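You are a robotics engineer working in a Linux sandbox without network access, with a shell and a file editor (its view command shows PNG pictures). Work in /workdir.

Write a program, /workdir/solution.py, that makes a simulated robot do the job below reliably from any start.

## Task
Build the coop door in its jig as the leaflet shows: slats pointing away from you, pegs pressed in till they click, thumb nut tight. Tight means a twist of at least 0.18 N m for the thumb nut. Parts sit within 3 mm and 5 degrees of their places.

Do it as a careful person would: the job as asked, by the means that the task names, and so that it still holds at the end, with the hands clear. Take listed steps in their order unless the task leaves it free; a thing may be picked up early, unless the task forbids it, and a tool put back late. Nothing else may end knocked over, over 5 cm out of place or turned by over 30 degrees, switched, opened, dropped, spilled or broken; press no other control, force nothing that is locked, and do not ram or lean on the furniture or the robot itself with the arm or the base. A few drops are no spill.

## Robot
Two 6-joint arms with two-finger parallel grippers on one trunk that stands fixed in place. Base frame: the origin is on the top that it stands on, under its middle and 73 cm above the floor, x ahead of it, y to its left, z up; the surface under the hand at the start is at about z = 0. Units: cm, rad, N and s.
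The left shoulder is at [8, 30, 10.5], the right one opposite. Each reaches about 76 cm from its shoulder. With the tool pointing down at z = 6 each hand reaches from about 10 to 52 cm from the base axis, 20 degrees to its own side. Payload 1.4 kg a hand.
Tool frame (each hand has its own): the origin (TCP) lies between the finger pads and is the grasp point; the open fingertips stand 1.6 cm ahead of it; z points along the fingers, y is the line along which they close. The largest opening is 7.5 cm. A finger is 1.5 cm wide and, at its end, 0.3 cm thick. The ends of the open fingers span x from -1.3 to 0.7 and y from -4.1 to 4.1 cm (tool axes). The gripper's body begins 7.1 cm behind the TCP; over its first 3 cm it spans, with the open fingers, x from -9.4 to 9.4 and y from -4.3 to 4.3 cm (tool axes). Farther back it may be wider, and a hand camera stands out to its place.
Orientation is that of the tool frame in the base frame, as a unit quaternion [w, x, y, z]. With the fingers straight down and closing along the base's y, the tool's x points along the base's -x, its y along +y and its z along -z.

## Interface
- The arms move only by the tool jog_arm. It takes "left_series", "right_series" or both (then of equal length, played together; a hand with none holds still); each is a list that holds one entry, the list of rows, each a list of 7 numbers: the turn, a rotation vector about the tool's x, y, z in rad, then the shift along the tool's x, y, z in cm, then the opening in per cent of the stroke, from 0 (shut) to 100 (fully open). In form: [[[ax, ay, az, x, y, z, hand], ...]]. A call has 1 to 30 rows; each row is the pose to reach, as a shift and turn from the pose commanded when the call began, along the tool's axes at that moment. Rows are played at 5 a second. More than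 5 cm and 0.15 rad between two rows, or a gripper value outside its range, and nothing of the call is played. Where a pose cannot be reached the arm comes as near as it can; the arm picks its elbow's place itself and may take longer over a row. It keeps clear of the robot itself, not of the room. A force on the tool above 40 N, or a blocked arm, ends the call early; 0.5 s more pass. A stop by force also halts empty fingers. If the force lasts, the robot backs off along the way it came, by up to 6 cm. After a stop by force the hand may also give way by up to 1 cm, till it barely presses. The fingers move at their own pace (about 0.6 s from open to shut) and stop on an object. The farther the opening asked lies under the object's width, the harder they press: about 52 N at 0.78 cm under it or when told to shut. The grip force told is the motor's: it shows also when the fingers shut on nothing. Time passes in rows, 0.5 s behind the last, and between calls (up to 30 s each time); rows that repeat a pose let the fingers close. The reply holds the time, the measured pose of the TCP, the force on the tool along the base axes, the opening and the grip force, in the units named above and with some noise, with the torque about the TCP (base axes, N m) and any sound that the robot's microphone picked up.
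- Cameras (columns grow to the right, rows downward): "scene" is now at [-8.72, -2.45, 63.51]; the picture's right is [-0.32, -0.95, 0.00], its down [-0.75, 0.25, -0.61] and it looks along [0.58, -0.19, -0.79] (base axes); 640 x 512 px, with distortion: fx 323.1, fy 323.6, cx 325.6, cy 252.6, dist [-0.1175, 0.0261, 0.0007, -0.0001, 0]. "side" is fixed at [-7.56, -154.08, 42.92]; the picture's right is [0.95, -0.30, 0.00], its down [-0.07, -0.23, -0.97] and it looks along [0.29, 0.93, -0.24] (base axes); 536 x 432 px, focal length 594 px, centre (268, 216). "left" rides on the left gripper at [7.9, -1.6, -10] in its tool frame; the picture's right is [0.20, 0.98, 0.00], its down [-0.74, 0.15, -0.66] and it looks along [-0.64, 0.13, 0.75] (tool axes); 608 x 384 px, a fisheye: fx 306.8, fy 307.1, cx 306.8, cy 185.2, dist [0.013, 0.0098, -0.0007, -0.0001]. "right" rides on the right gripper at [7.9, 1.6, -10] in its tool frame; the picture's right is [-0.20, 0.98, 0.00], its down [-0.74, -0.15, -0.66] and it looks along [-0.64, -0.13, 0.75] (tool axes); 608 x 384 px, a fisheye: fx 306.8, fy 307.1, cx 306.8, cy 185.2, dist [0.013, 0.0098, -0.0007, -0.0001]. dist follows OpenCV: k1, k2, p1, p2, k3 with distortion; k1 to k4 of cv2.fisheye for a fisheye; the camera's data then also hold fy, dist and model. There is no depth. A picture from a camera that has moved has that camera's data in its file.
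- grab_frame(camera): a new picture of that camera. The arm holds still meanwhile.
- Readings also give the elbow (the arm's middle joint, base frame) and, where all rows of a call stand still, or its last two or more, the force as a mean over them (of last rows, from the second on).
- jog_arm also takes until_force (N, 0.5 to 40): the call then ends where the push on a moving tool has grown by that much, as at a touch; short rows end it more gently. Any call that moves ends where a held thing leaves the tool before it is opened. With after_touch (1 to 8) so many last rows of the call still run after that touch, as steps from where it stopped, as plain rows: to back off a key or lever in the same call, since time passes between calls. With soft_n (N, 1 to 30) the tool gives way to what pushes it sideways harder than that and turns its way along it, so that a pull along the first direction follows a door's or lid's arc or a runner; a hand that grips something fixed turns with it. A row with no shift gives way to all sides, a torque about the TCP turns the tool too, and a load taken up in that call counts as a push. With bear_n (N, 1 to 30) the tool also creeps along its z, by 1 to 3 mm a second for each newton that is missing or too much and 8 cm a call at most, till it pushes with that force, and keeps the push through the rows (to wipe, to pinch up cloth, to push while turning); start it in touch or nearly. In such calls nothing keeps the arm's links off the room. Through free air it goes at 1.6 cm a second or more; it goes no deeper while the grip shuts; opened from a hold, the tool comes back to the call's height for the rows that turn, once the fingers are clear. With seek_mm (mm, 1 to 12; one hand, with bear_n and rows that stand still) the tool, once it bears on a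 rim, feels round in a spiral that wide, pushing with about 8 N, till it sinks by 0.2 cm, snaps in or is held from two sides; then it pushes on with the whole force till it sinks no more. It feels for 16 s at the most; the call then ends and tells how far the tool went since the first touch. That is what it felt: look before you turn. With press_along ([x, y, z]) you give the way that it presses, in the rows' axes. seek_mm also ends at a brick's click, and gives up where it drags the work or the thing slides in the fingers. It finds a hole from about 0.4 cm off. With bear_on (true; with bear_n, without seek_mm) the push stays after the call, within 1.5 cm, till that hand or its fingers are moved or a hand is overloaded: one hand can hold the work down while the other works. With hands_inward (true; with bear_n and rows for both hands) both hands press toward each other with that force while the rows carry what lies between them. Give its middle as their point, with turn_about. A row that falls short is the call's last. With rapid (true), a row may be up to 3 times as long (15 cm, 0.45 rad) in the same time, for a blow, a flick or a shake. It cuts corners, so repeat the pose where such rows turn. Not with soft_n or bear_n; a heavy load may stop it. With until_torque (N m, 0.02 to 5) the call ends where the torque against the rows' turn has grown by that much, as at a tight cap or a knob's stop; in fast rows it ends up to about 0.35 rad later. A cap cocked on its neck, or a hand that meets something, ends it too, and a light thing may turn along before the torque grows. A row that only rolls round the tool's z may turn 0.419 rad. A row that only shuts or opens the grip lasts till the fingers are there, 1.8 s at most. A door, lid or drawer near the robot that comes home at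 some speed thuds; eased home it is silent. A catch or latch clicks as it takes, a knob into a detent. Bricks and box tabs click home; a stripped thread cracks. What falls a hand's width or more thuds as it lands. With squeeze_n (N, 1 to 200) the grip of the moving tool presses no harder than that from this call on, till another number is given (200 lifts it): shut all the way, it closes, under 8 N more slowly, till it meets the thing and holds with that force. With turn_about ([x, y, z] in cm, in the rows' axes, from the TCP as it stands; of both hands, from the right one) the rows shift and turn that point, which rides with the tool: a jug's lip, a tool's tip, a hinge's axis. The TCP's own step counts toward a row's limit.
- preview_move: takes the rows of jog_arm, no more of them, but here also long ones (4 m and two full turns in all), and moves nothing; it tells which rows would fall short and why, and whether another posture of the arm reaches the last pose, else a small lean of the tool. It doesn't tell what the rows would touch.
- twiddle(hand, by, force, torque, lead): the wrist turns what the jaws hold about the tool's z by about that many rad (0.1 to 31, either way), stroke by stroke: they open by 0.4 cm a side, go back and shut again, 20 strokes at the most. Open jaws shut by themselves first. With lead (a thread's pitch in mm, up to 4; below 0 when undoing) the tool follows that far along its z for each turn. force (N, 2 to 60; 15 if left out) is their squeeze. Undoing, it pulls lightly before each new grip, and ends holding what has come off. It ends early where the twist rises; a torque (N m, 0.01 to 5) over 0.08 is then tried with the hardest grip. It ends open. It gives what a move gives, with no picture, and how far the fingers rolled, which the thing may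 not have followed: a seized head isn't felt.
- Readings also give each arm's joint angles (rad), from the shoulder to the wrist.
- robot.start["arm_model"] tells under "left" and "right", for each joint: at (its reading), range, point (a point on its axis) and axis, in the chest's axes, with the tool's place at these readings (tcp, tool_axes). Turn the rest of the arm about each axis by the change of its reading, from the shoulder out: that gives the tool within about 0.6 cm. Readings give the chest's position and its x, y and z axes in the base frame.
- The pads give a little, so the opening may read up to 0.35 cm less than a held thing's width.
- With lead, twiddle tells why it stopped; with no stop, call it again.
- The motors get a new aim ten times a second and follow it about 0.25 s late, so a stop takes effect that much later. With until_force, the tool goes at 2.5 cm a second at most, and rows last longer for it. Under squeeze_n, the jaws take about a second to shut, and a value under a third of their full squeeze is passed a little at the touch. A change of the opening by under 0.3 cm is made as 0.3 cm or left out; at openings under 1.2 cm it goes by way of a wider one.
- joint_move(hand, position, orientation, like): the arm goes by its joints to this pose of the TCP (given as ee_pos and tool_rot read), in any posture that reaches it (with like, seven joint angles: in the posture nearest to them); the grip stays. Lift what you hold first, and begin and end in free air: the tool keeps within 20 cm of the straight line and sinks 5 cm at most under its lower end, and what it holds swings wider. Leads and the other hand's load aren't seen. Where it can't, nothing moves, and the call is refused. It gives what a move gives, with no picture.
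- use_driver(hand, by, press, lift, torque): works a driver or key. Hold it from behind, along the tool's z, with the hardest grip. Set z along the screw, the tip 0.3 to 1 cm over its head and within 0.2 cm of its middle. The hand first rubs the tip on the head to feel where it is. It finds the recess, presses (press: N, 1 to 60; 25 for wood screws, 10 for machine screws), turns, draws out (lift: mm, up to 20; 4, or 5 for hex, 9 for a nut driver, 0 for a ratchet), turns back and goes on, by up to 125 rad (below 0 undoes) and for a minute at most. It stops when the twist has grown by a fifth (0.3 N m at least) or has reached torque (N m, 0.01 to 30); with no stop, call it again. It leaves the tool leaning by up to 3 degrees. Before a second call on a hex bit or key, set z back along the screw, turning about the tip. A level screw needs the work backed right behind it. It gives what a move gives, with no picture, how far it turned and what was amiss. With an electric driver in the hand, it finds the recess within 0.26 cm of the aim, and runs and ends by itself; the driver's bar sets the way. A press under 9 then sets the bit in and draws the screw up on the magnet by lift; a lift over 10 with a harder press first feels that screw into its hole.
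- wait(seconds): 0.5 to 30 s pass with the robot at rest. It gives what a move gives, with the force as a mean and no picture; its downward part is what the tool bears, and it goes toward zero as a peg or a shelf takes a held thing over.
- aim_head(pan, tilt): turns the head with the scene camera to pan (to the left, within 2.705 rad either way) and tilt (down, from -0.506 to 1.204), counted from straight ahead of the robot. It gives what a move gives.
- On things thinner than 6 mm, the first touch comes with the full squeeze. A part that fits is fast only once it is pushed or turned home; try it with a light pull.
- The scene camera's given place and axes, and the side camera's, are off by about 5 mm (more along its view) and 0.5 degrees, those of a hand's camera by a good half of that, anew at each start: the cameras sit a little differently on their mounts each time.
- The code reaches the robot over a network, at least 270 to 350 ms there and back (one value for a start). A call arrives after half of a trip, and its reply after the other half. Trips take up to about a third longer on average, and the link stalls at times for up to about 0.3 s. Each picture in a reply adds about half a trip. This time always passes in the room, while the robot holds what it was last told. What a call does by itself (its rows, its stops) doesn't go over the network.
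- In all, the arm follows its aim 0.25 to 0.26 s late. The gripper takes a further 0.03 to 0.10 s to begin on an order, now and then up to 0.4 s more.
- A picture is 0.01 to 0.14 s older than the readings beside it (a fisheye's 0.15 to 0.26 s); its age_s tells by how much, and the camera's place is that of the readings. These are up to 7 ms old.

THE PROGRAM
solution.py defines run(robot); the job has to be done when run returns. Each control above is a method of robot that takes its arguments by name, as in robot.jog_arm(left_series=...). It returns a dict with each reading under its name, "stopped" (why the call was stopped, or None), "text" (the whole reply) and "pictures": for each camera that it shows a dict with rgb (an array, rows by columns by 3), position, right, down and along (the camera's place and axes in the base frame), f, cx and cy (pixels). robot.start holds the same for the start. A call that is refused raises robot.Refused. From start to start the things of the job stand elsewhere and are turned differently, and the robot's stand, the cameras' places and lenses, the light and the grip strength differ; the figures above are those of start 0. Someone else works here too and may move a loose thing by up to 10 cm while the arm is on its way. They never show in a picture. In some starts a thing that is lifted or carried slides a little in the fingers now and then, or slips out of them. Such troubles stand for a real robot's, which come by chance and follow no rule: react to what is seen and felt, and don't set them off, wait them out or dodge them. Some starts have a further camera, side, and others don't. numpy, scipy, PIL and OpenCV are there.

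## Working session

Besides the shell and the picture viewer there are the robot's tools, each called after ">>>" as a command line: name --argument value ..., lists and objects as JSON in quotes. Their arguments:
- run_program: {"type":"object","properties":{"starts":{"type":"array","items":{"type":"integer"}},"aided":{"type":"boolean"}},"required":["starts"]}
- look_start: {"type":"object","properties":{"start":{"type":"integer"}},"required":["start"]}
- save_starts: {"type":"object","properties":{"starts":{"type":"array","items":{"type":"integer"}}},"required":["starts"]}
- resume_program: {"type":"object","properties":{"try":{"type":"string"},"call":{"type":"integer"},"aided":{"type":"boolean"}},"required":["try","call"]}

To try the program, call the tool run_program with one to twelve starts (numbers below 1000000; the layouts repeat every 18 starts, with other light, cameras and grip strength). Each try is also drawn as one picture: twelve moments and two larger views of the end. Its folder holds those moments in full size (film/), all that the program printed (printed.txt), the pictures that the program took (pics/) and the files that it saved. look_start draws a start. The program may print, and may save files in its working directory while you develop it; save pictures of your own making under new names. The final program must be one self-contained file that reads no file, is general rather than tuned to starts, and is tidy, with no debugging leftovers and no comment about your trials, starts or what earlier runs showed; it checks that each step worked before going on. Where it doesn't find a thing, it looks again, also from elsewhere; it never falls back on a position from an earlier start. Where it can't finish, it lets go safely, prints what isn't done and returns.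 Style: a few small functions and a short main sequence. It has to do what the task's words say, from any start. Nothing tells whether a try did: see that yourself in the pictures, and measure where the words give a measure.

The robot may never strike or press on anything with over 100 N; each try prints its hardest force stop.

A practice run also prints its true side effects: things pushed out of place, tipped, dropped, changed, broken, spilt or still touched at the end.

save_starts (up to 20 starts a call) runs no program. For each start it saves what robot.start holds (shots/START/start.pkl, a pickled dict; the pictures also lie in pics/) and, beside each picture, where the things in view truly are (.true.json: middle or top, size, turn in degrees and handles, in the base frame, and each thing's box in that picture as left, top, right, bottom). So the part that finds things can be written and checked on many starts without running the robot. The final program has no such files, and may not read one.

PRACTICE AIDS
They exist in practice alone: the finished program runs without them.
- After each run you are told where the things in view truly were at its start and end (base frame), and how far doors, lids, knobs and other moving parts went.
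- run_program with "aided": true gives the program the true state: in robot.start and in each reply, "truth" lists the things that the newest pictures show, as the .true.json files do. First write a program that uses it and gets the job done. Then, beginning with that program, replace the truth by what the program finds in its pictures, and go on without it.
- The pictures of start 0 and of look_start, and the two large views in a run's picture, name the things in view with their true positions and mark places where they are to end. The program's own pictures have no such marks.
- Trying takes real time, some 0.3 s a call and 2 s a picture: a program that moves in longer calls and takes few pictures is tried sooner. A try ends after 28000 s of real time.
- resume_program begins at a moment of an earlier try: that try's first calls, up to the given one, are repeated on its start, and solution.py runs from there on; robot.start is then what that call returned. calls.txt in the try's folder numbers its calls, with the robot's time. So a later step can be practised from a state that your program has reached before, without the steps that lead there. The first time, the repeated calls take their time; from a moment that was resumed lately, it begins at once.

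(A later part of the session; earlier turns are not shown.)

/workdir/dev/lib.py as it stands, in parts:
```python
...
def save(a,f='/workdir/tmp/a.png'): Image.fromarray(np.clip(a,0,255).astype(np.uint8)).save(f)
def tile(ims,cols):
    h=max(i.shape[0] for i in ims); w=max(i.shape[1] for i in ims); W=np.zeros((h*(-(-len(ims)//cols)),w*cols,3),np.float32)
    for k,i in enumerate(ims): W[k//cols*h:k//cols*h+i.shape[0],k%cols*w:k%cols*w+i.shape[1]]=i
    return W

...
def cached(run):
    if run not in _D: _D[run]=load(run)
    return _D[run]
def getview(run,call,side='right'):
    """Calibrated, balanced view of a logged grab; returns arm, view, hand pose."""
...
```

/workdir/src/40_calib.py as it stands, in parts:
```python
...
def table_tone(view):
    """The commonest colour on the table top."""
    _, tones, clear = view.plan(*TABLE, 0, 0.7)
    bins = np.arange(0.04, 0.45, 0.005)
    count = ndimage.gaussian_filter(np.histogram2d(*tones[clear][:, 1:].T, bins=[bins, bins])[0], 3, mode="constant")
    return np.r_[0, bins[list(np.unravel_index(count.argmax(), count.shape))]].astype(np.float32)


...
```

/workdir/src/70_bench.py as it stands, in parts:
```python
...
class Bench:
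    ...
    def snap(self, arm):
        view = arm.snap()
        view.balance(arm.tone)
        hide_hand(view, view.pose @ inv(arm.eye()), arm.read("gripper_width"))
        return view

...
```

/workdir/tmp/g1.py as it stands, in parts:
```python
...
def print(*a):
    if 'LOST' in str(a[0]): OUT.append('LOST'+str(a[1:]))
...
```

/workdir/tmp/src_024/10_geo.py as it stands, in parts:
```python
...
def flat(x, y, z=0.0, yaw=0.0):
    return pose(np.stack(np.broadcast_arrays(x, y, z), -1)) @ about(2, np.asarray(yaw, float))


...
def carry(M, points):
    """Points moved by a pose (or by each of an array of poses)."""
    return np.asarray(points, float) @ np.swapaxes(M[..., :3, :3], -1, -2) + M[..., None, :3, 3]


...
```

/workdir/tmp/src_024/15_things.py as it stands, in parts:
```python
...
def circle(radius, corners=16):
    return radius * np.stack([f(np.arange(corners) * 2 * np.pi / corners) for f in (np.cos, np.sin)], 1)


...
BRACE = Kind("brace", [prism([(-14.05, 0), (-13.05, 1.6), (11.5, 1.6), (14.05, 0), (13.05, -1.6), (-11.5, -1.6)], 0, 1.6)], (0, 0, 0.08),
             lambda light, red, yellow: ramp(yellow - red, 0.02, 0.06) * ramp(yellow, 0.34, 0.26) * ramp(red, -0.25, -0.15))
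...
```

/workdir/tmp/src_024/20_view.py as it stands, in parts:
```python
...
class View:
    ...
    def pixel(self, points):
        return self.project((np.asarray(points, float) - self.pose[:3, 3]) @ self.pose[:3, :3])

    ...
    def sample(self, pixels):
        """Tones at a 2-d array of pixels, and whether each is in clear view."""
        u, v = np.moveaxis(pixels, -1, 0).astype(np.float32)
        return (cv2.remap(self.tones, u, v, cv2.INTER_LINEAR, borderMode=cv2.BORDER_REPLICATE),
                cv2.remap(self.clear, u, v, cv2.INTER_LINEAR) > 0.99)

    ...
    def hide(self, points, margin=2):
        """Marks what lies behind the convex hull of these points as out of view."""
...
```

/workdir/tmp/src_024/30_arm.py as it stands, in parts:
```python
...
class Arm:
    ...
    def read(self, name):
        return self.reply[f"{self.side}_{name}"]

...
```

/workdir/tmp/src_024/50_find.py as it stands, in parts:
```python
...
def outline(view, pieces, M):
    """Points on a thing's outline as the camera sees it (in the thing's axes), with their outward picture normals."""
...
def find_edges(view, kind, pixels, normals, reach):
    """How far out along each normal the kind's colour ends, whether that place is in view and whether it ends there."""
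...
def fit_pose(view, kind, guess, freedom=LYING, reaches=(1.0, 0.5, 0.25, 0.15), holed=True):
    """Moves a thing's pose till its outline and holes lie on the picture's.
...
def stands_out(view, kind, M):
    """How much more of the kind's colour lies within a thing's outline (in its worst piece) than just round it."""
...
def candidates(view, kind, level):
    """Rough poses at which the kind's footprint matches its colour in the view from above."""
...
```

View /workdir/runs/024_start26/film.png

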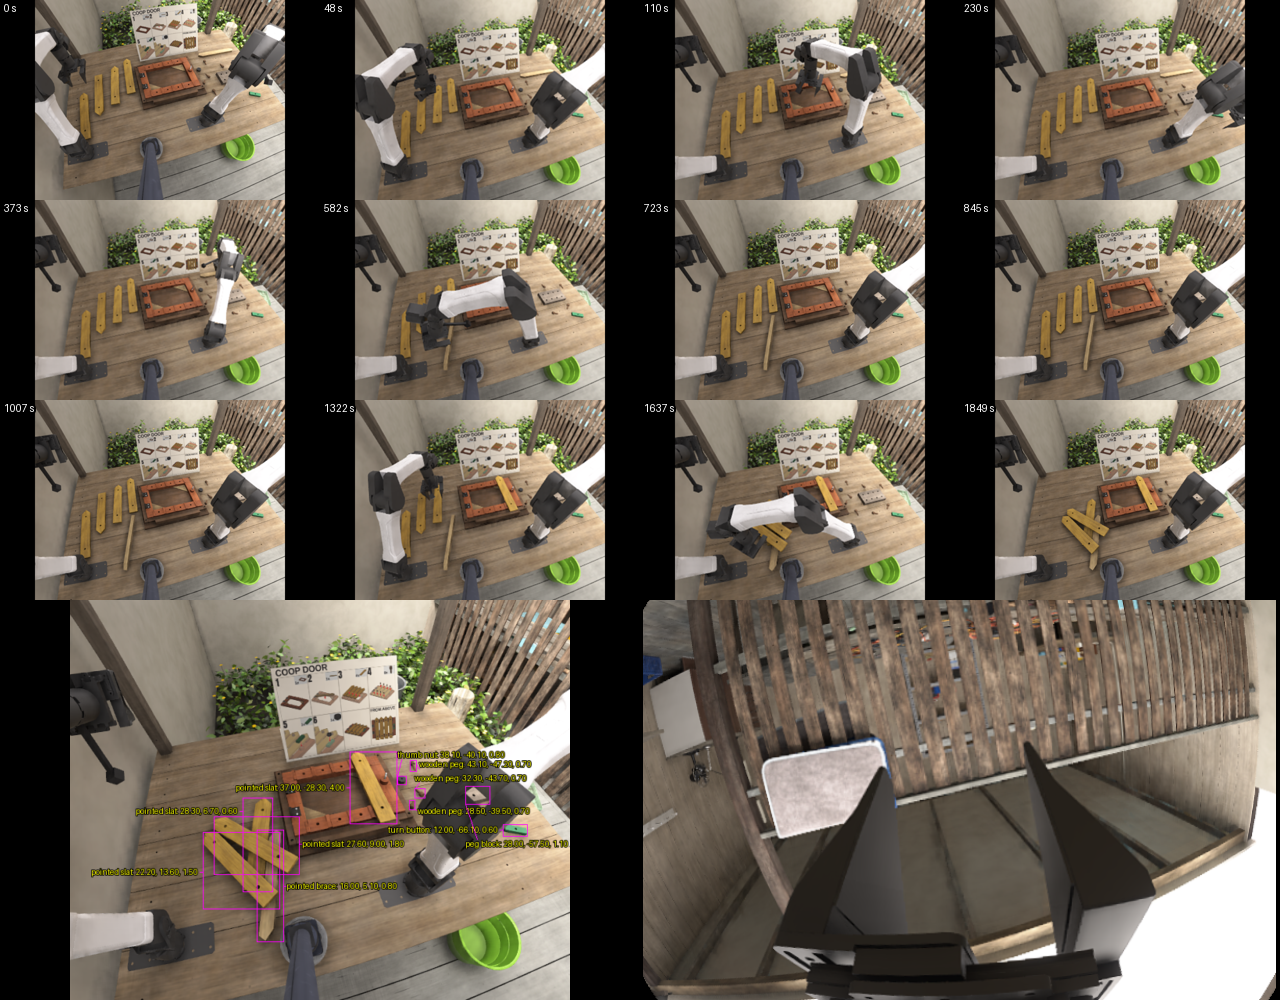

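```bash
cd /workdir && cat tmp/v4.py; python3 tmp/v4.py 024_start26 79 163; python3 - <<'EOF'
exec(open('/workdir/dev/lib.py').read())
D=cached('024_start26')
for i in range(79,163):
    e=D['log'][i-1]; r=e['reply']
    if e['name']=='grab_frame': print(i,'grab',[(t['centre'],t['yaw'],t['tilt']) for t in r.get('truth') or [] if 'brace' in t['name']])
    elif i>98 and 'right_series' in e['args']: print(i,r['right_ee_pos'],r['right_gripper_width'],r['right_wrist_force'],len(e['args']['right_series'][0]))
EOF
```

```text
exec(open('/workdir/dev/lib.py').read())
# list grabs between calls with camera position; tile them
run=sys.argv[1]; D=load(run); a,b=int(sys.argv[2]),int(sys.argv[3]); ims=[]
for i,e in enumerate(D['log'],1):
    if a<=i<=b:
        for c,p in e['reply']['pictures'].items():
            im=np.ascontiguousarray(pic(p)['rgb']); cv2.putText(im,str(i),(5,25),0,0.9,(255,0,255),2); ims.append(im); print(i,c,np.array(p['position']),np.array(p['along']))
save(tile(ims[:12],2 if len(ims)<5 else 3))
79 right [ 27.49 -26.88  23.1 ] [-0.2   0.62 -0.76]
83 right [ 51.3  -61.83  17.22] [-0.44 -0.03 -0.9 ]
86 right [ 37.96 -63.05  10.55] [ 0.97  0.19 -0.16]
89 right [ 49.17 -38.81  13.62] [ 0.01 -0.88 -0.47]
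92 scene [-8.58 -1.88 63.47] [ 0.59 -0.15 -0.8 ]
95 right [ 51.03 -62.    16.83] [-0.45 -0.02 -0.89]
98 right [ 38.04 -63.08  10.61] [ 0.97  0.19 -0.16]
101 right [ 48.93 -38.62  13.53] [ 0.01 -0.88 -0.47]
106 right [ 51.85 -48.11   8.16] [-0.14 -0.91 -0.39]
111 right [ 50.25 -61.35  17.04] [-0.45 -0.02 -0.9 ]
114 right [ 37.04 -62.41  10.51] [ 0.97  0.19 -0.16]
117 right [ 48.15 -38.14  13.61] [ 0.01 -0.88 -0.47]
123 right [ 50.47 -61.6   17.16] [-0.45 -0.02 -0.89]
126 right [ 37.3  -62.53  10.58] [ 0.97  0.19 -0.16]
133 right [ 50.61 -61.53  16.47] [-0.45 -0.01 -0.89]
136 scene [-8.58 -1.88 63.47] [ 0.59 -0.15 -0.8 ]
139 right [ 41.08 -58.92  10.35] [ 0.97  0.19 -0.16]
144 right [ 55.19 -46.34   6.51] [-0.13 -0.96 -0.23]
153 right [13.59  4.3  16.71] [ 0.25  0.63 -0.74]
157 right [25.49  3.53 10.17] [-0.75  0.37 -0.55]
162 right [13.43  4.1  16.58] [ 0.25  0.61 -0.75]
79 grab [([50.1, -59.2, 0.8], -89.0, 0)]
83 grab [([50.1, -59.2, 0.8], -89.0, 0)]
86 grab [([50.1, -59.2, 0.8], -89.0, 0)]
89 grab [([50.1, -59.2, 0.8], -89.0, 0)]
92 grab [([50.1, -59.2, 0.8], -89.0, 0)]
95 grab [([50.1, -59.2, 0.8], -89.0, 0)]
98 grab [([50.1, -59.2, 0.8], -89.0, 0)]
99 [49.12, -49.75, 6.88] 7.5 [-4.1, 1.5, -2.7] 30
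100 [49.17, -49.68, 6.91] 7.5 [0.2, -0.7, -1.2] 5
101 grab [([50.1, -59.2, 0.8], -89.0, 0)]
102 [50.49, -59.43, 6.17] 4.51 [-9.3, 3.7, -2.4] 5
103 [50.31, -59.68, 2.81] 4.51 [2.1, -1.3, 1.4] 22
104 [49.89, -59.38, 2.2] 4.51 [10.2, -5.1, 2.7] 19
105 [50.17, -59.53, 2.5] 3.13 [-6.2, 3.1, -2.1] 5
106 grab [([50.1, -59.4, 1.0], -90.0, 0)]
107 [50.33, -59.56, 2.6] 4.12 [3.0, -1.4, 1.9] 5
108 [50.14, -59.48, 6.19] 4.12 [-8.7, 5.4, -2.3] 5
109 [45.42, -61.7, 5.56] 7.5 [3.4, -3.5, 0.4] 30
110 [45.02, -61.48, 5.17] 7.5 [6.6, -7.2, -0.3] 5
111 grab [([50.3, -59.4, 0.8], -90.0, 0)]
112 [49.41, -60.04, 7.91] 7.5 [4.9, -4.2, -0.7] 30
113 [49.42, -59.84, 7.81] 7.5 [4.0, -3.7, 0.0] 15
114 grab [([50.3, -59.4, 0.8], -90.0, 0)]
115 [48.42, -49.23, 7.04] 7.5 [-8.1, 1.7, -2.2] 30
116 [48.37, -49.19, 7.0] 7.5 [-4.9, 1.2, -2.8] 5
117 grab [([50.3, -59.4, 0.8], -90.0, 0)]
118 [50.6, -59.54, 6.53] 4.51 [-8.0, 3.5, -1.7] 5
119 [50.66, -59.79, 3.03] 4.51 [-0.4, 0.5, 1.0] 22
120 [50.37, -59.69, 5.98] 4.51 [-8.3, 4.5, -1.5] 5
121 [45.33, -61.73, 5.39] 7.5 [0.2, -1.0, 1.4] 30
122 [45.2, -61.8, 5.36] 7.5 [-2.3, 3.2, -1.0] 4
123 grab [([50.3, -59.5, 0.8], -90.0, 0)]
124 [49.46, -60.08, 7.73] 7.5 [1.4, 0.0, -1.9] 30
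125 [49.69, -59.95, 7.89] 7.5 [1.7, -2.4, 2.1] 15
126 grab [([50.3, -59.5, 0.8], -90.0, 0)]
127 [44.85, -56.07, 14.58] 4.51 [-7.0, 2.0, -2.8] 30
128 [50.34, -59.1, 5.64] 4.51 [5.6, -2.6, 0.2] 6
129 [50.4, -59.88, 3.46] 4.49 [3.1, 0.8, 12.2] 22
130 [50.4, -59.49, 5.72] 4.51 [-9.0, 4.0, -1.9] 4
131 [45.39, -61.56, 4.69] 7.5 [-4.5, 5.1, -1.6] 30
132 [45.31, -61.56, 4.66] 7.5 [1.3, -1.0, -1.5] 5
133 grab [([53.2, -55.5, 0.8], -90.0, 0)]
134 [16.26, -65.99, 35.63] 7.5 [1.1, -2.8, 4.3] 20
136 grab [([53.2, -55.5, 0.8], -90.0, 0)]
137 [53.36, -56.53, 7.74] 7.5 [6.6, -4.3, 1.6] 30
138 [53.48, -56.41, 7.67] 7.5 [0.3, 0.1, -1.2] 7
139 grab [([53.2, -55.5, 0.8], -90.0, 0)]
140 [53.21, -58.23, 6.27] 4.51 [-2.1, 0.0, 2.2] 22
141 [53.21, -58.4, 2.23] 4.51 [11.3, -4.5, 0.8] 22
142 [53.56, -58.63, 2.94] 4.51 [-9.4, 2.4, -2.1] 19
143 [53.62, -58.59, 2.95] 3.08 [6.4, -2.6, 5.6] 5
144 grab [([53.5, -55.5, 0.8], -90.0, 0)]
145 [53.64, -58.55, 6.56] 3.08 [-8.1, 3.6, -1.9] 5
146 [36.87, -16.37, 15.42] 3.08 [3.1, 0.5, 1.2] 30
147 [13.59, 8.57, 6.76] 3.08 [-0.7, -0.4, 1.6] 25
148 [13.47, 8.78, 3.08] 3.08 [0.1, 0.2, -0.9] 22
149 [13.48, 8.77, 3.08] 4.49 [0.2, 0.2, -0.6] 5
150 [13.66, 8.96, 6.34] 4.49 [0.2, 0.0, -3.2] 5
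151 [16.72, 12.02, 6.78] 7.47 [-1.0, -7.0, -1.9] 30
152 [16.72, 12.03, 6.78] 7.47 [-1.5, -6.2, -1.7] 2
153 grab [([16.6, 7.8, 0.8], 165.0, 0)]
154 [16.21, 7.75, 5.86] 4.49 [0.5, 4.2, 0.2] 14
155 [16.13, 8.06, 2.54] 4.49 [-2.5, -5.2, -0.7] 22
156 [16.12, 8.12, 2.6] 1.59 [-1.7, -5.6, 0.0] 5
157 grab [([16.6, 7.8, 1.7], 165.0, 90)]
158 [16.11, 8.16, 2.62] 2.58 [0.4, 0.4, -0.2] 5
159 [16.11, 8.1, 5.82] 2.58 [-0.1, 0.8, -2.0] 5
160 [16.51, 11.69, 6.54] 7.47 [2.4, 10.3, 1.3] 30
161 [16.52, 11.68, 6.52] 7.47 [2.2, 10.4, 1.8] 1
162 grab [([16.6, 7.8, 1.6], 165.0, 90)]
```

View /workdir/tmp/a.png

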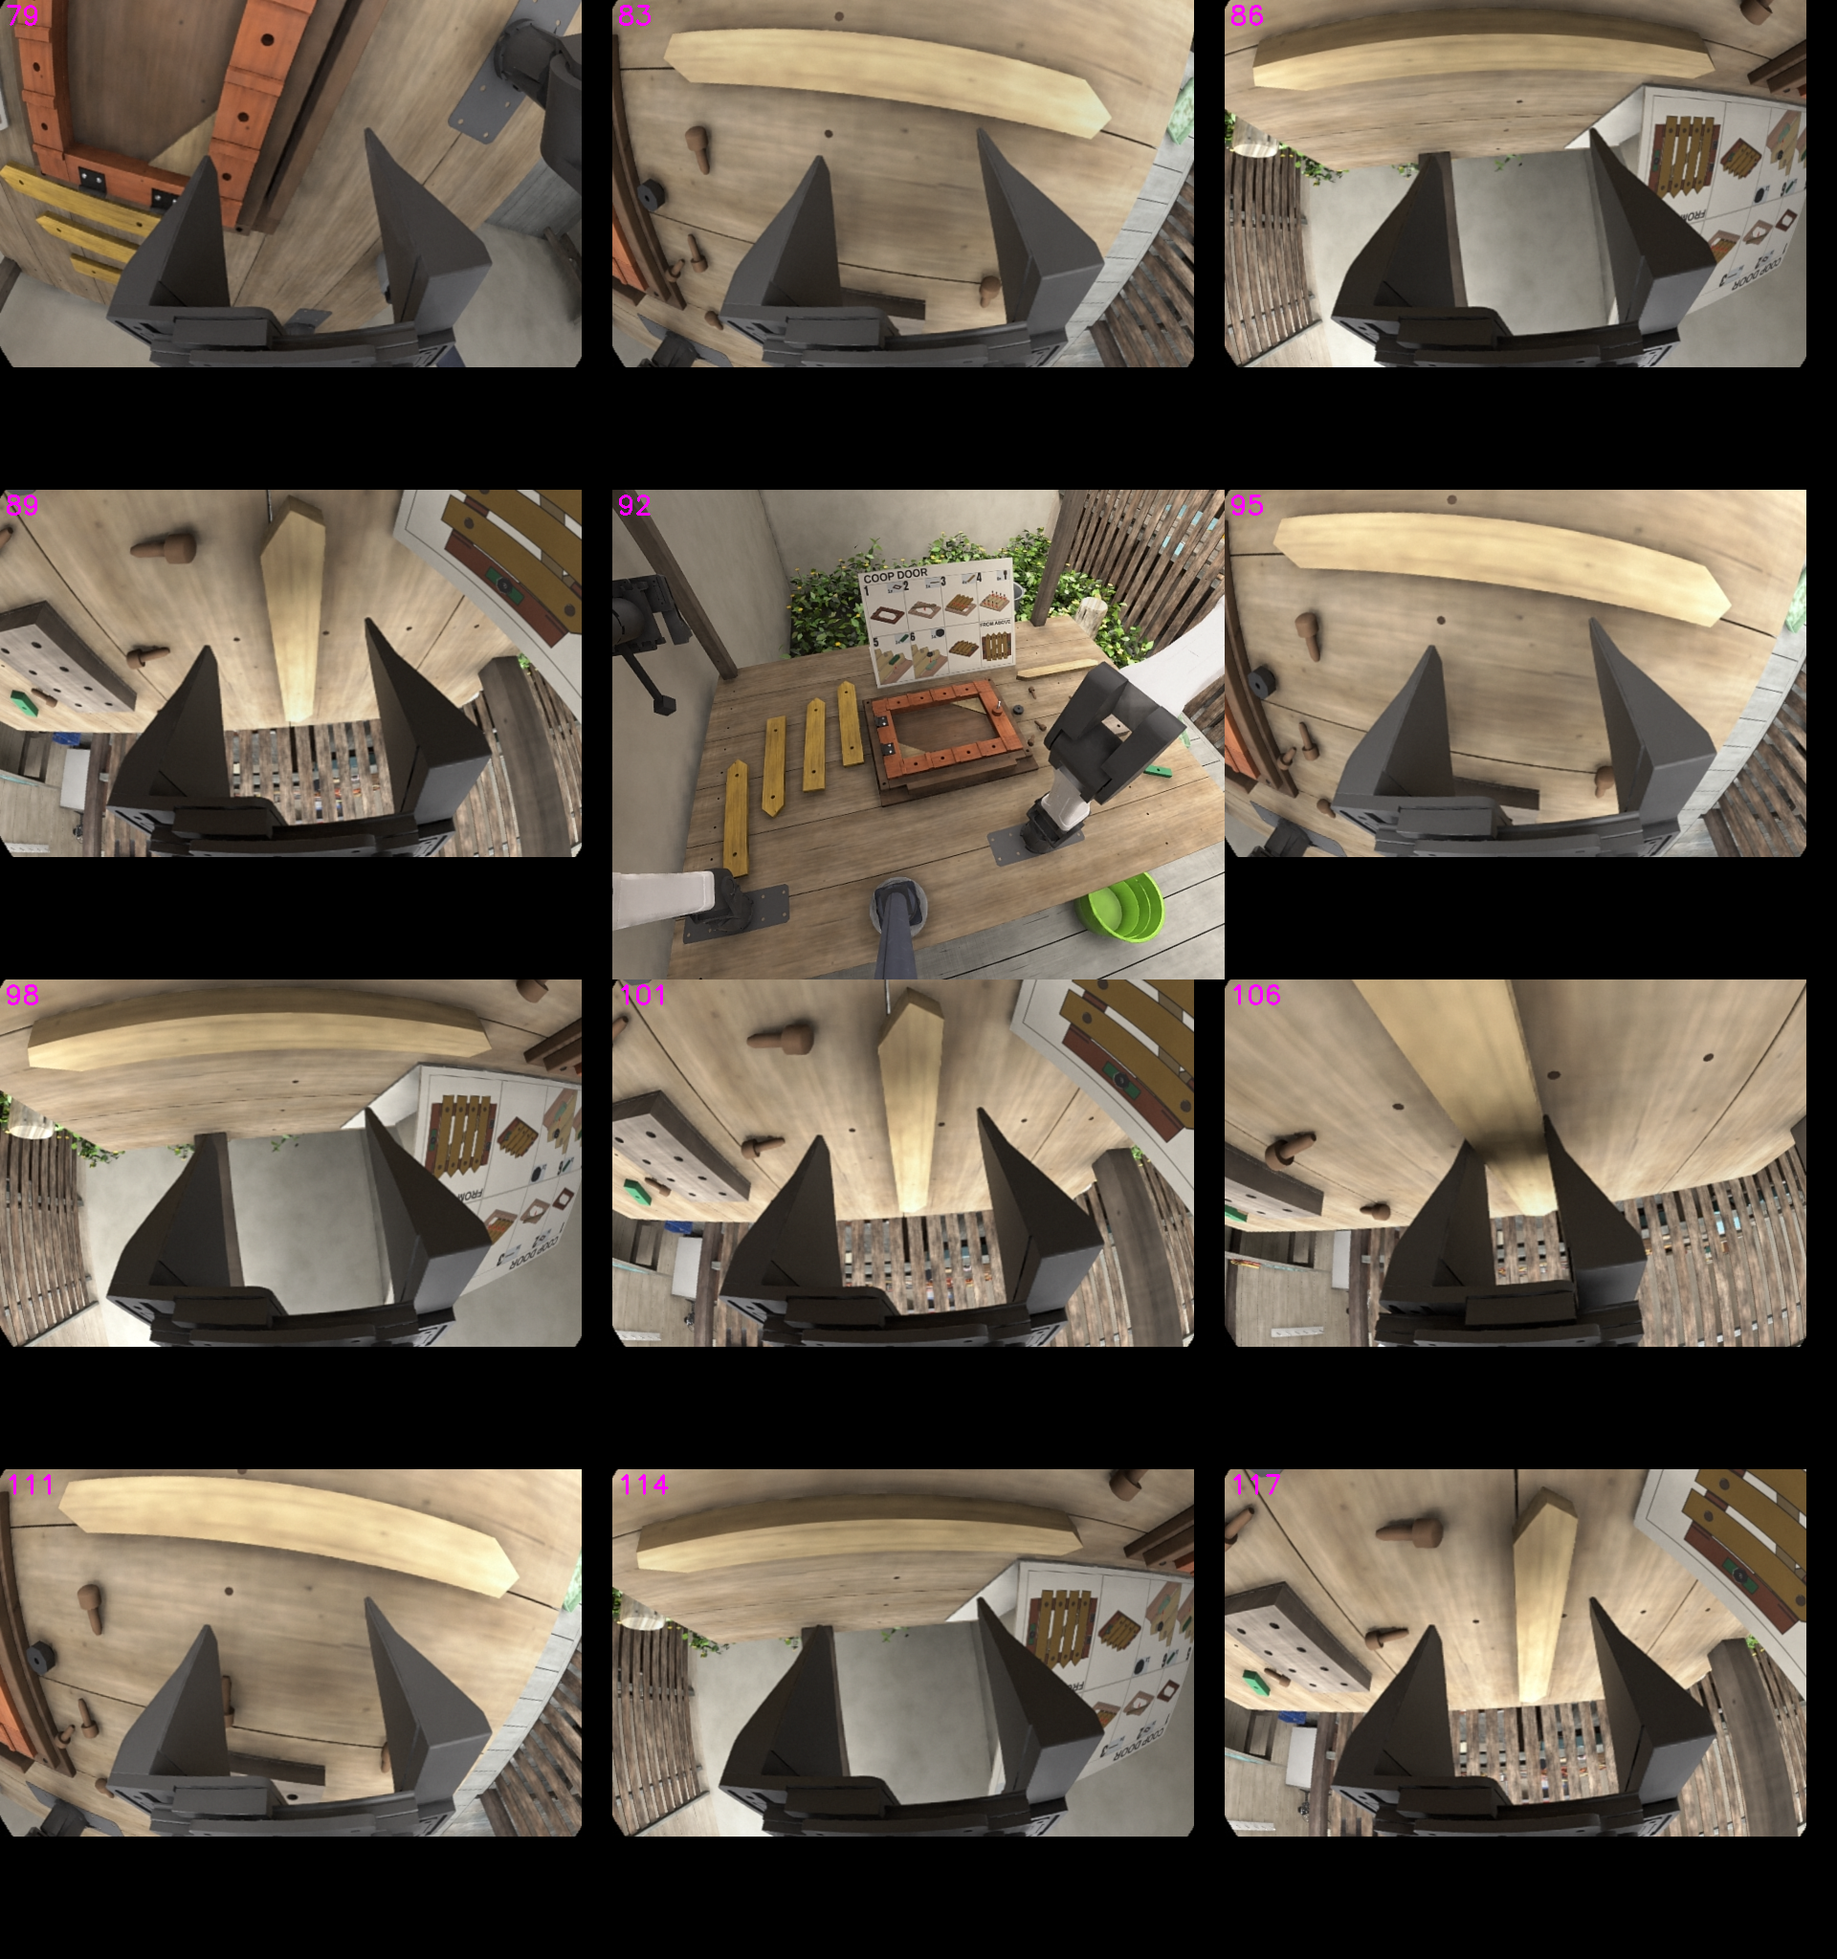

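```bash
cd /workdir && export OMP_NUM_THREADS=1 && cat > tmp/m8.py <<'EOF'
exec(open('/workdir/dev/lib.py').read())
run='024_start26'; ims=[]
for c in (83,86,89,95,101,111,133,139,153):
    arm,view,hand=getview(run,c)
    for M,corners in view.fixed: view.hide(carry(M,corners))
    t=[t for t in view.truth if 'brace' in t['name']][0]; T=flat(t['centre'][0]-.1,t['centre'][1]+.75,0,t['yaw'])
    tones,clear=view.sample(view.pixel(carry(T,[[x,0,1.6] for x in (-10,-5,0,5,10)]))[None]); u=view.pixel(carry(T,[[0,0,1.6]]))[0].astype(int)
    print(c,'tones',np.median(tones[0],0),view.rgb[u[1],u[0]],end=' ')
    for g in candidates(view,BRACE,0)+[T]:
        M,shown,agreed=fit_pose(view,BRACE,g); print('|',M[:2,3],'sh %.2f ag %.2f so %.2f'%(shown,agreed,stands_out(view,BRACE,M)),end=' ')
    print()
for c in (153,157,162):
    arm,view,hand=getview(run,c); ims.append(view.rgb); print(c,hand[:3,3],hand[:3,1],hand[:3,2])
save(tile(ims,3))
EOF
python3 tmp/m8.py
```

```text
83 tones [ 0.34 -0.01  0.08] [210. 188. 143.] | [ 50.1  -58.22] sh 1.00 ag 0.53 so 0.51 | [ 50.1  -58.23] sh 1.00 ag 0.53 so 0.51 
86 tones [0.05 0.01 0.1 ] [183. 159. 119.] | [ 50.12 -59.84] sh 1.00 ag 0.28 so 0.31 | [ 50.09 -58.54] sh 1.00 ag 0.72 so 0.40 
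89 tones [ 0.22 -0.06  0.05] [236. 222. 175.] | [ 49.93 -58.6 ] sh 1.00 ag 0.55 so 0.92 | [ 49.93 -58.6 ] sh 1.00 ag 0.55 so 0.92 
95 tones [ 0.35 -0.01  0.08] [240. 215. 164.] | [ 49.98 -58.26] sh 1.00 ag 0.57 so 0.47 | [ 49.98 -58.27] sh 1.00 ag 0.56 so 0.48 
101 tones [ 0.22 -0.05  0.05] [246. 228. 180.] | [ 49.97 -58.52] sh 1.00 ag 0.65 so 0.92 | [ 49.97 -58.52] sh 1.00 ag 0.65 so 0.92 
111 tones [ 0.36 -0.01  0.08] [241. 218. 167.] | [ 50.1  -58.54] sh 1.00 ag 0.55 so 0.39 | [ 50.11 -58.56] sh 1.00 ag 0.50 so 0.40 
133 tones [0.34 0.01 0.08] [86. 82. 81.] | [ 53.06 -54.93] sh 0.57 ag 0.55 so 0.62 | [ 53.06 -54.92] sh 0.57 ag 0.62 so 0.62 
139 tones [-0.    0.01  0.11] [173. 151. 112.] | [ 53.18 -54.78] sh 0.81 ag 0.73 so 0.40 | [ 53.18 -54.78] sh 0.81 ag 0.73 so 0.40 
153 tones [0.35 0.02 0.11] [147. 128.  94.] | [16.32  8.6 ] sh 1.00 ag 0.85 so 0.44 | [16.32  8.6 ] sh 1.00 ag 0.85 so 0.44 
153 [16.99 12.48  6.22] [-0.98  0.17  0.  ] [-0.  0. -1.]
157 [16.33  8.57  2.08] [-0.26 -0.97  0.  ] [-0.25  0.07 -0.97]
162 [16.78 12.15  5.97] [-0.99  0.17  0.  ] [-0.01 -0.01 -1.  ]
```

View /workdir/tmp/a.png

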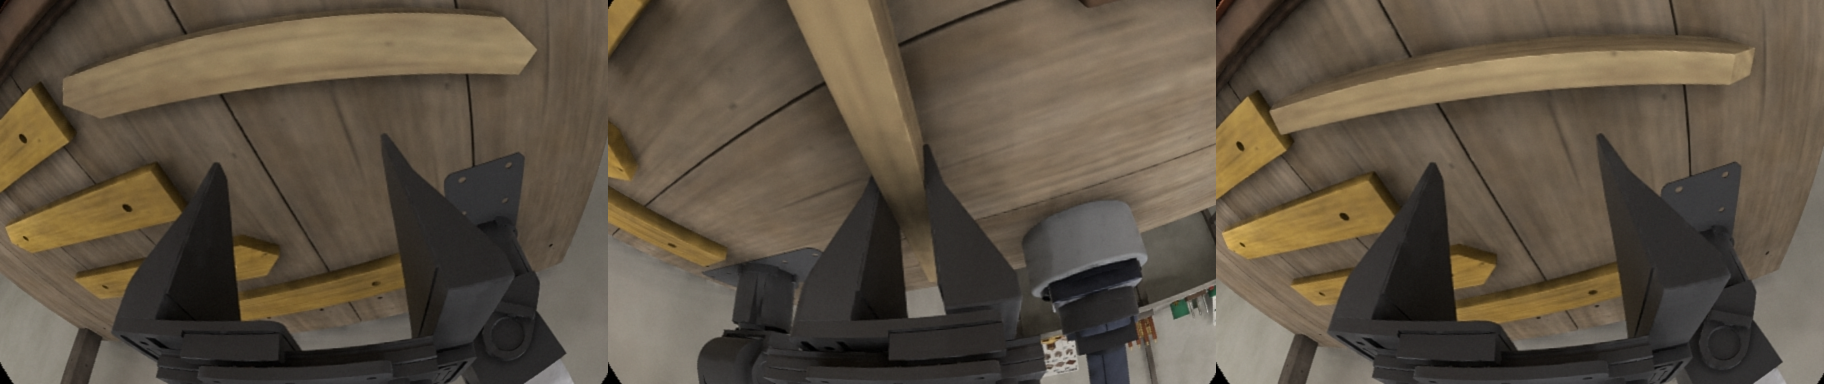

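```bash
cd /workdir && export OMP_NUM_THREADS=1 && cat > tmp/m9.py <<'EOF'
exec(open('/workdir/dev/lib.py').read())
run='024_start26'; ims=[]
for c in (83,89):
    arm,view,hand=getview(run,c); print(arm.tone,table_tone(arm.snap()))
    t=[t for t in view.truth if 'brace' in t['name']][0]; T=flat(t['centre'][0]-.1,t['centre'][1]+.75,0,t['yaw'])
    M,sh,ag=fit_pose(view,BRACE,T)
    im=view.rgb.copy(); points,normals=outline(view,BRACE.pieces,M); px=view.pixel(carry(M,points))
    shift,shown,found=find_edges(view,BRACE,px,normals,2.8)
    for p,s,f,n in zip(px,shift,found,normals): cv2.circle(im,tuple(np.int32(16*(p+s*n))),24,(0,255,0) if f and abs(s)<1.4 else (0,0,255) if f else (255,0,0),-1,shift=4)
    g=lambda a:np.dstack([a]*3)
    ims+=[im[:260],g(128+(view.tones[...,2]-view.tones[...,1])*1000)[:260],g(128+view.tones[...,1]*1000)[:260]]
save(tile(ims,3))
EOF
python3 tmp/m9.py; cat tmp/d10.py tmp/d11.py
```

```text
[0.   0.12 0.17] [0.   0.12 0.18]
[0.   0.12 0.17] [0.   0.1  0.17]
exec(open('/workdir/dev/lib.py').read())
dset=pickle.load(open('tmp/dset.pkl','rb')); part=int(sys.argv[1]); out=[]; T=[]
names={PEG:'wooden peg',NUT:'thumb nut',BUTTON:'turn button',BRACE:'pointed brace',BLOCK:'peg block'}
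for run,c in dset[part::2]:
    arm,view,hand=getview(run,c)
    for M,corners in view.fixed: view.hide(carry(M,corners))
    off=np.r_[view.frame[:2,3]-[37,-19],0]; eye=view.pose[:3,3]
    for kind in names:
        tr=[t for t in view.truth if t['name']==names[kind] and t['centre'][2]<1.2]; F=find(view,kind)
        for j,t in enumerate(tr):
            P=np.array(t['centre'])+off; r=min(kind.length/2,6); px=view.pixel(P+np.array([[r,0,0],[-r,0,0],[0,r,0],[0,-r,0],[0,0,0]]))
            if view.sample(px[None])[1].all(): T.append((run,c,kind.name,norm(P[:2]-eye[:2])/eye[2],min([norm(P[:2]-M[:2,3]) for M in F]+[99]),P))
        for M in F:
            out.append((run,c,kind.name,norm(M[:2,3]-eye[:2])/eye[2],min([norm((np.array(t['centre'])+off)[:2]-M[:2,3]) for t in tr]+[99]),M,fit_pose(view,kind,M,reaches=(0.15,))[2],stands_out(view,kind,M)))
pickle.dump((out,T),open(f'tmp/cand{part}.pkl','wb'))
exec(open('/workdir/dev/lib.py').read())
C=[];T=[]
for p in (0,1):
    a,b=pickle.load(open(f'tmp/cand{p}.pkl','rb')); C+=a; T+=b
for k in KINDS:
    c=[x for x in C if x[2]==k.name]; t=[x for x in T if x[2]==k.name]
    if not c: continue
    print(k.name,'found',len(c),'false',sum(x[4]>1.2 for x in c),'recall',*['%d/%d'%(sum(x[4]<1.2 for x in t if a<=x[3]<b),sum(a<=x[3]<b for x in t)) for a,b in ((0,.6),(.6,1.2),(1.2,1.9))],'scores',np.percentile([(x[6]+x[7])/2 for x in c if x[4]<1.2],[0,5,50]))
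    print('  false',[(x[0][-2:],x[1],round(x[3],1),round(x[4],1),round((x[6]+x[7])/2,2)) for x in c if x[4]>1.2][:12])
    print('  missed',[(x[0][-2:],x[1],round(x[3],1),int(x[5][0]),int(x[5][1])) for x in t if x[4]>1.2 and x[3]<1.2][:14])
```

View /workdir/tmp/a.png

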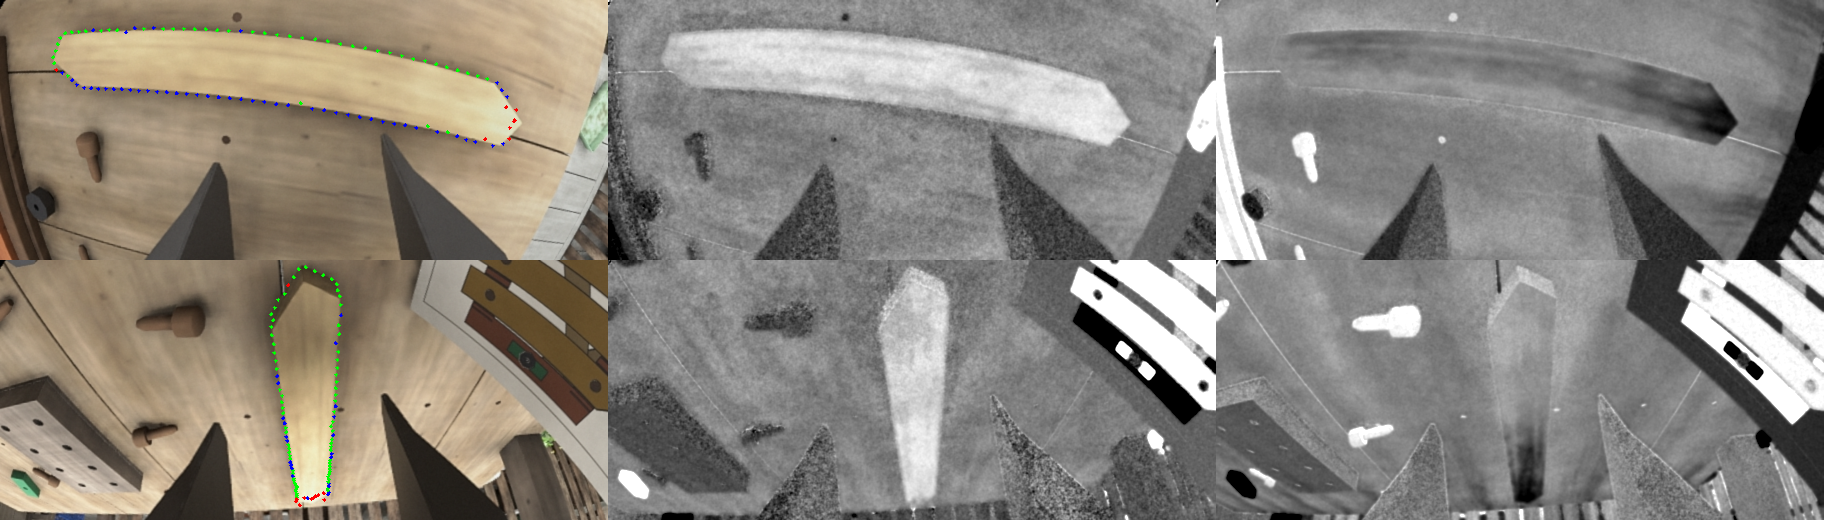

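```bash
cd /workdir && python3 tmp/s2.py 'peg' 024_start34; python3 tmp/s2.py 'peg [78]|nut|butt' 024_start24 024_start21; python3 tmp/s2.py 'peg [78]' 024_start25 024_start20;  grep -h "stopped\|drag" runs/024_start{20,21,24,25,34}/out.txt | cut -c1-150
```

```text
34 235 peg 1: T242(49,-50,z0.1,w1.4) H(0.80,p-0,0.01,-0.20) o(-0.10,0.07) g-0.08 g0.60 g0.59 g0.57 p-0.1:0.80/13 p2.3:-0.28/34 T271(47,-27,z-0.0,w1.4) g0.52 g0.52 g0.51 p-0.1:0.63/7 p1.3:-0.40/16* p1.6:-0.46/22*
34 291 peg 2: T297(57,-57,z-0.2,w1.4) H(0.59,p0,0.00,-0.01) o(-0.02,0.12) g-0.01 g0.31 p-0.1:0.58/6 p0.9:-0.29/12* p1.3:-0.40/19*
34 319 peg 3: T325(20,-64,z-0.0,w1.4) H(0.78,p0,0.00,-0.14) o(-0.08,0.10) g-0.10 g0.44 g0.40 g0.37 p-0.1:0.64/7 p0.9:0.27/18 p1.3:-0.39/17* p1.6:-0.46/18*
34 352 peg 4: T358(15,-23,z-0.0,w0.7) T368(16,-10,z0.0,w1.4) T378(15,-10,z0.0,w1.4) H(0.94,p0,0.00,-0.16) o(-0.03,0.12) g0.06 g0.19 LOST388travel T394(26,-42,z-0.1,w1.4) T405(27,-45,z0.0,w1.4) H(0.95,p-0,-0.00,-0.18) oNone LOST409fit_peg T420(31,5,z-0.1,w1.4) H(0.44,p0,-0.00,-0.11) oNone LOST424fit_peg T437(31,6,z-0.1,w1.4) H(0.50,p0,-0.00,-0.17) oNone LOST441fit_peg T453(31,6,z0.0,w1.4) H(0.44,p0,-0.00,-0.13) oNone LOST457fit_peg T469(31,5,z0.1,w1.4) H(0.55,p-0,0.00,-0.14) oNone LOST473fit_peg TROUBLE
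34 474 peg 5: T486(31,5,z-0.0,w1.4) H(0.94,p-0,0.01,-0.18) o(-0.03,-0.01) g0.13 g0.55 g0.52 g0.35 p-0.1:0.63/18 p0.6:-0.18/16* p0.9:-0.33/22*
34 509 peg 6: T515(31,-69,z0.1,w1.4) T527(24,-70,z0.1,w1.4) H(0.83,p-0,0.00,-0.08) o(-0.05,0.11) g0.07 g0.73 g0.69 g0.66 p-0.1:0.95/24 p0.2:0.82/29 p0.6:0.73/38 T552(29,-22,z0.0,w1.4) g0.44 g0.41 g0.42 p-0.1:0.75/22 p0.9:-0.29/23* p1.3:-0.44/27*
34 570 peg 7: T577(48,-71,z0.2,w1.4) T587(25,-68,z-0.1,w1.4) H(0.72,p-0,0.00,-0.09) o(0.02,0.23) g0.22 g0.53 g0.41 g0.38 p-0.1:0.55/16 p0.6:-0.20/13* p0.9:-0.28/23*
34 612 peg 8: T627(27,-39,z-0.1,w1.4) T638(28,-42,z-0.0,w1.4) H(0.74,p0,-0.00,-0.15) o(0.04,0.12) g0.03 g0.53 g0.50 g0.46 p-0.1:1.10/23 T663(29,-10,z0.0,w1.4) g0.43 g0.46 g0.48 p-0.1:0.98/23 T682(29,-10,z0.0,w1.4) g0.46 g0.46 g0.46 p-0.1:0.91/21 p0.6:0.41/27 p0.9:0.24/32 STOP699 LOST703fit_peg TROUBLE
24 508 peg 7: T515(34,-75,z0.1,w1.4) T527(24,-69,z-0.0,w1.4) H(0.83,p0,0.00,-0.01) o(-0.07,0.06) g0.04 g0.47 g0.44 g0.42 p-0.1:0.84/23 T552(27,-16,z0.2,w0.0) LOST554fit_peg T569(43,-39,z0.1,w1.4) T580(41,-43,z-0.0,w1.4) H(0.56,p0,0.00,0.04) oNone LOST584fit_peg T594(15,-10,z-0.0,w1.4) H(0.83,p0,0.00,-0.08) oNone LOST598fit_peg T608(15,-10,z-0.0,w1.4) H(0.83,p0,0.00,-0.08) oNone LOST612fit_peg T622(16,-10,z0.0,w1.4) H(0.89,p0,0.00,-0.03) oNone LOST626fit_peg T636(16,-10,z0.0,w1.4) H(0.89,p-0,0.00,-0.09) oNone LOST640fit_peg TROUBLE
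24 641 peg 8: T651(15,-10,z-0.0,w1.4) H(0.83,p-0,-0.00,-0.01) o(-0.06,0.07) g-0.00 g0.22 p-0.1:0.54/12 p0.6:-0.09/13* p0.9:-0.18/22*
24 670 turn button: T676(14,-39,z0.0,w1.9) H(1.00,p1,0.02,-0.02) g0.03 g-0.04 g0.20 I(1.00 y-0.5 0.07 -0.10 0.00)
24 689 thumb nut: T695(42,-56,z0.0,w2.5) H(0.97,p0,0.27,-0.01) g0.35 g0.00 g0.01 g0.03 STOP771 I(0.77 y-0.6 0.07 -0.21 0.00)
21 516 peg 7: T522(26,-70,z0.1,w1.4) T533(20,-67,z0.0,w1.4) H(0.89,p0,0.00,-0.13) o(0.06,0.04) g0.07 g0.44 g0.43 g0.48 p-0.1:0.99/24 T558(28,-15,z0.0,w1.4) g0.51 g0.47 g0.51 p-0.1:0.98/25 T577(28,-15,z-0.0,w1.4) g0.48 g0.50 g0.48 p-0.1:1.00/25 T595(28,-15,z-0.0,w1.4) LOST595fit_peg T606(15,-10,z0.0,w1.4) H(0.89,p-0,-0.00,-0.07) o(0.16,0.03) g-0.03 g0.48 g0.45 g0.48 p-0.1:0.95/24 T630(28,-15,z-0.0,w1.4) g0.46 g0.39 g0.47 p-0.1:1.02/24 T649(28,-15,z-0.0,w1.4) g0.32 p-0.1:0.94/25 T663(28,-15,z0.1,w1.4) LOST663fit_peg T673(15,-10,z-0.0,w1.4) H(0.78,p-0,0.00,-0.12) o(0.14,-0.05) g0.01 g0.56 g0.52 g0.50 p-0.1:0.97/24 T
21 715 peg 8: TROUBLE
21 772 turn button: T779(39,-50,z0.1,w1.9) H(1.00,p2,-0.06,-0.03) g-0.00 g0.02 g0.18 I(0.99 y0.4 0.07 0.02 0.00)
21 792 thumb nut: T798(46,-57,z-0.1,w1.6) TROUBLE
25 531 peg 7: T537(38,-73,z-0.0,w1.4) T548(24,-69,z0.1,w1.4) T558(24,-69,z0.1,w1.4) H(0.95,p-0,0.01,-0.12) o(-0.00,-0.00) g0.77 g0.07 g0.10 g0.68 g0.65 g0.61 p-0.1:0.89/20 p0.9:-0.24/21* p1.3:-0.51/26*
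25 585 peg 8: T591(29,-38,z-0.1,w3.7) T602(31,-42,z0.0,w1.4) H(0.94,p0,0.00,-0.14) o(-0.14,0.13) g0.11 g0.20 p-0.1:0.61/11 p0.9:-0.27/17* p1.3:-0.36/24*
20 480 peg 7: T488(19,-26,z-0.0,w0.7) T500(35,-43,z0.1,w1.4) T510(34,-43,z-0.1,w1.4) H(0.82,p-0,-0.00,-0.02) o(-0.07,0.12) g0.05 g0.14 p-0.1:0.64/14 p0.6:-0.15/13* p0.9:-0.18/21*
20 530 peg 8: T536(20,-35,z0.0,w0.7) T546(24,-43,z-0.0,w1.4) H(0.71,p-0,0.00,-0.08) o(-0.04,0.08) g0.01 g0.52 g0.51 g0.52 p-0.1:0.83/17 p0.9:-0.18/22* p1.3:-0.51/26*
[701]   [701] jog_arm stopped: stopped in row 16 (right hand): the torque grew by the amount asked; the commanded pose is now the measured one
[560]    drag [-0.03  0.05  0.28] [-1.0, -0.1, 2.2]
[561]    drag [0.04 0.05 0.13] [-2.9, 2.4, 0.8]
[562]    drag [-0.03  0.04 -0.17] [-2.4, 1.6, -2.6]
[771]   [771] jog_arm stopped: stopped in row 16 (right hand): the torque grew by the amount asked; the commanded pose is now the measured one
[129]   [129] jog_arm stopped: stopped in row 8 (right hand): the force on the tool passed its limit at 51 N (the readings are from after the stop); t
[729]   [729] jog_arm stopped: stopped in row 16 (right hand): the torque grew by the amount asked; the commanded pose is now the measured one
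[618]    drag [-0.13  0.03  0.09] [-0.2, 0.5, 3.0]
[619]    drag [-0.21  0.14 -0.05] [-3.4, 3.2, -0.4]
[620]    drag [ 0.15 -0.14 -0.2 ] [1.1, 0.9, -3.0]
[699]   [699] jog_arm stopped: stopped in row 3 (right hand): the force on the tool passed its limit at 41 N (the readings are from after the stop); t
```

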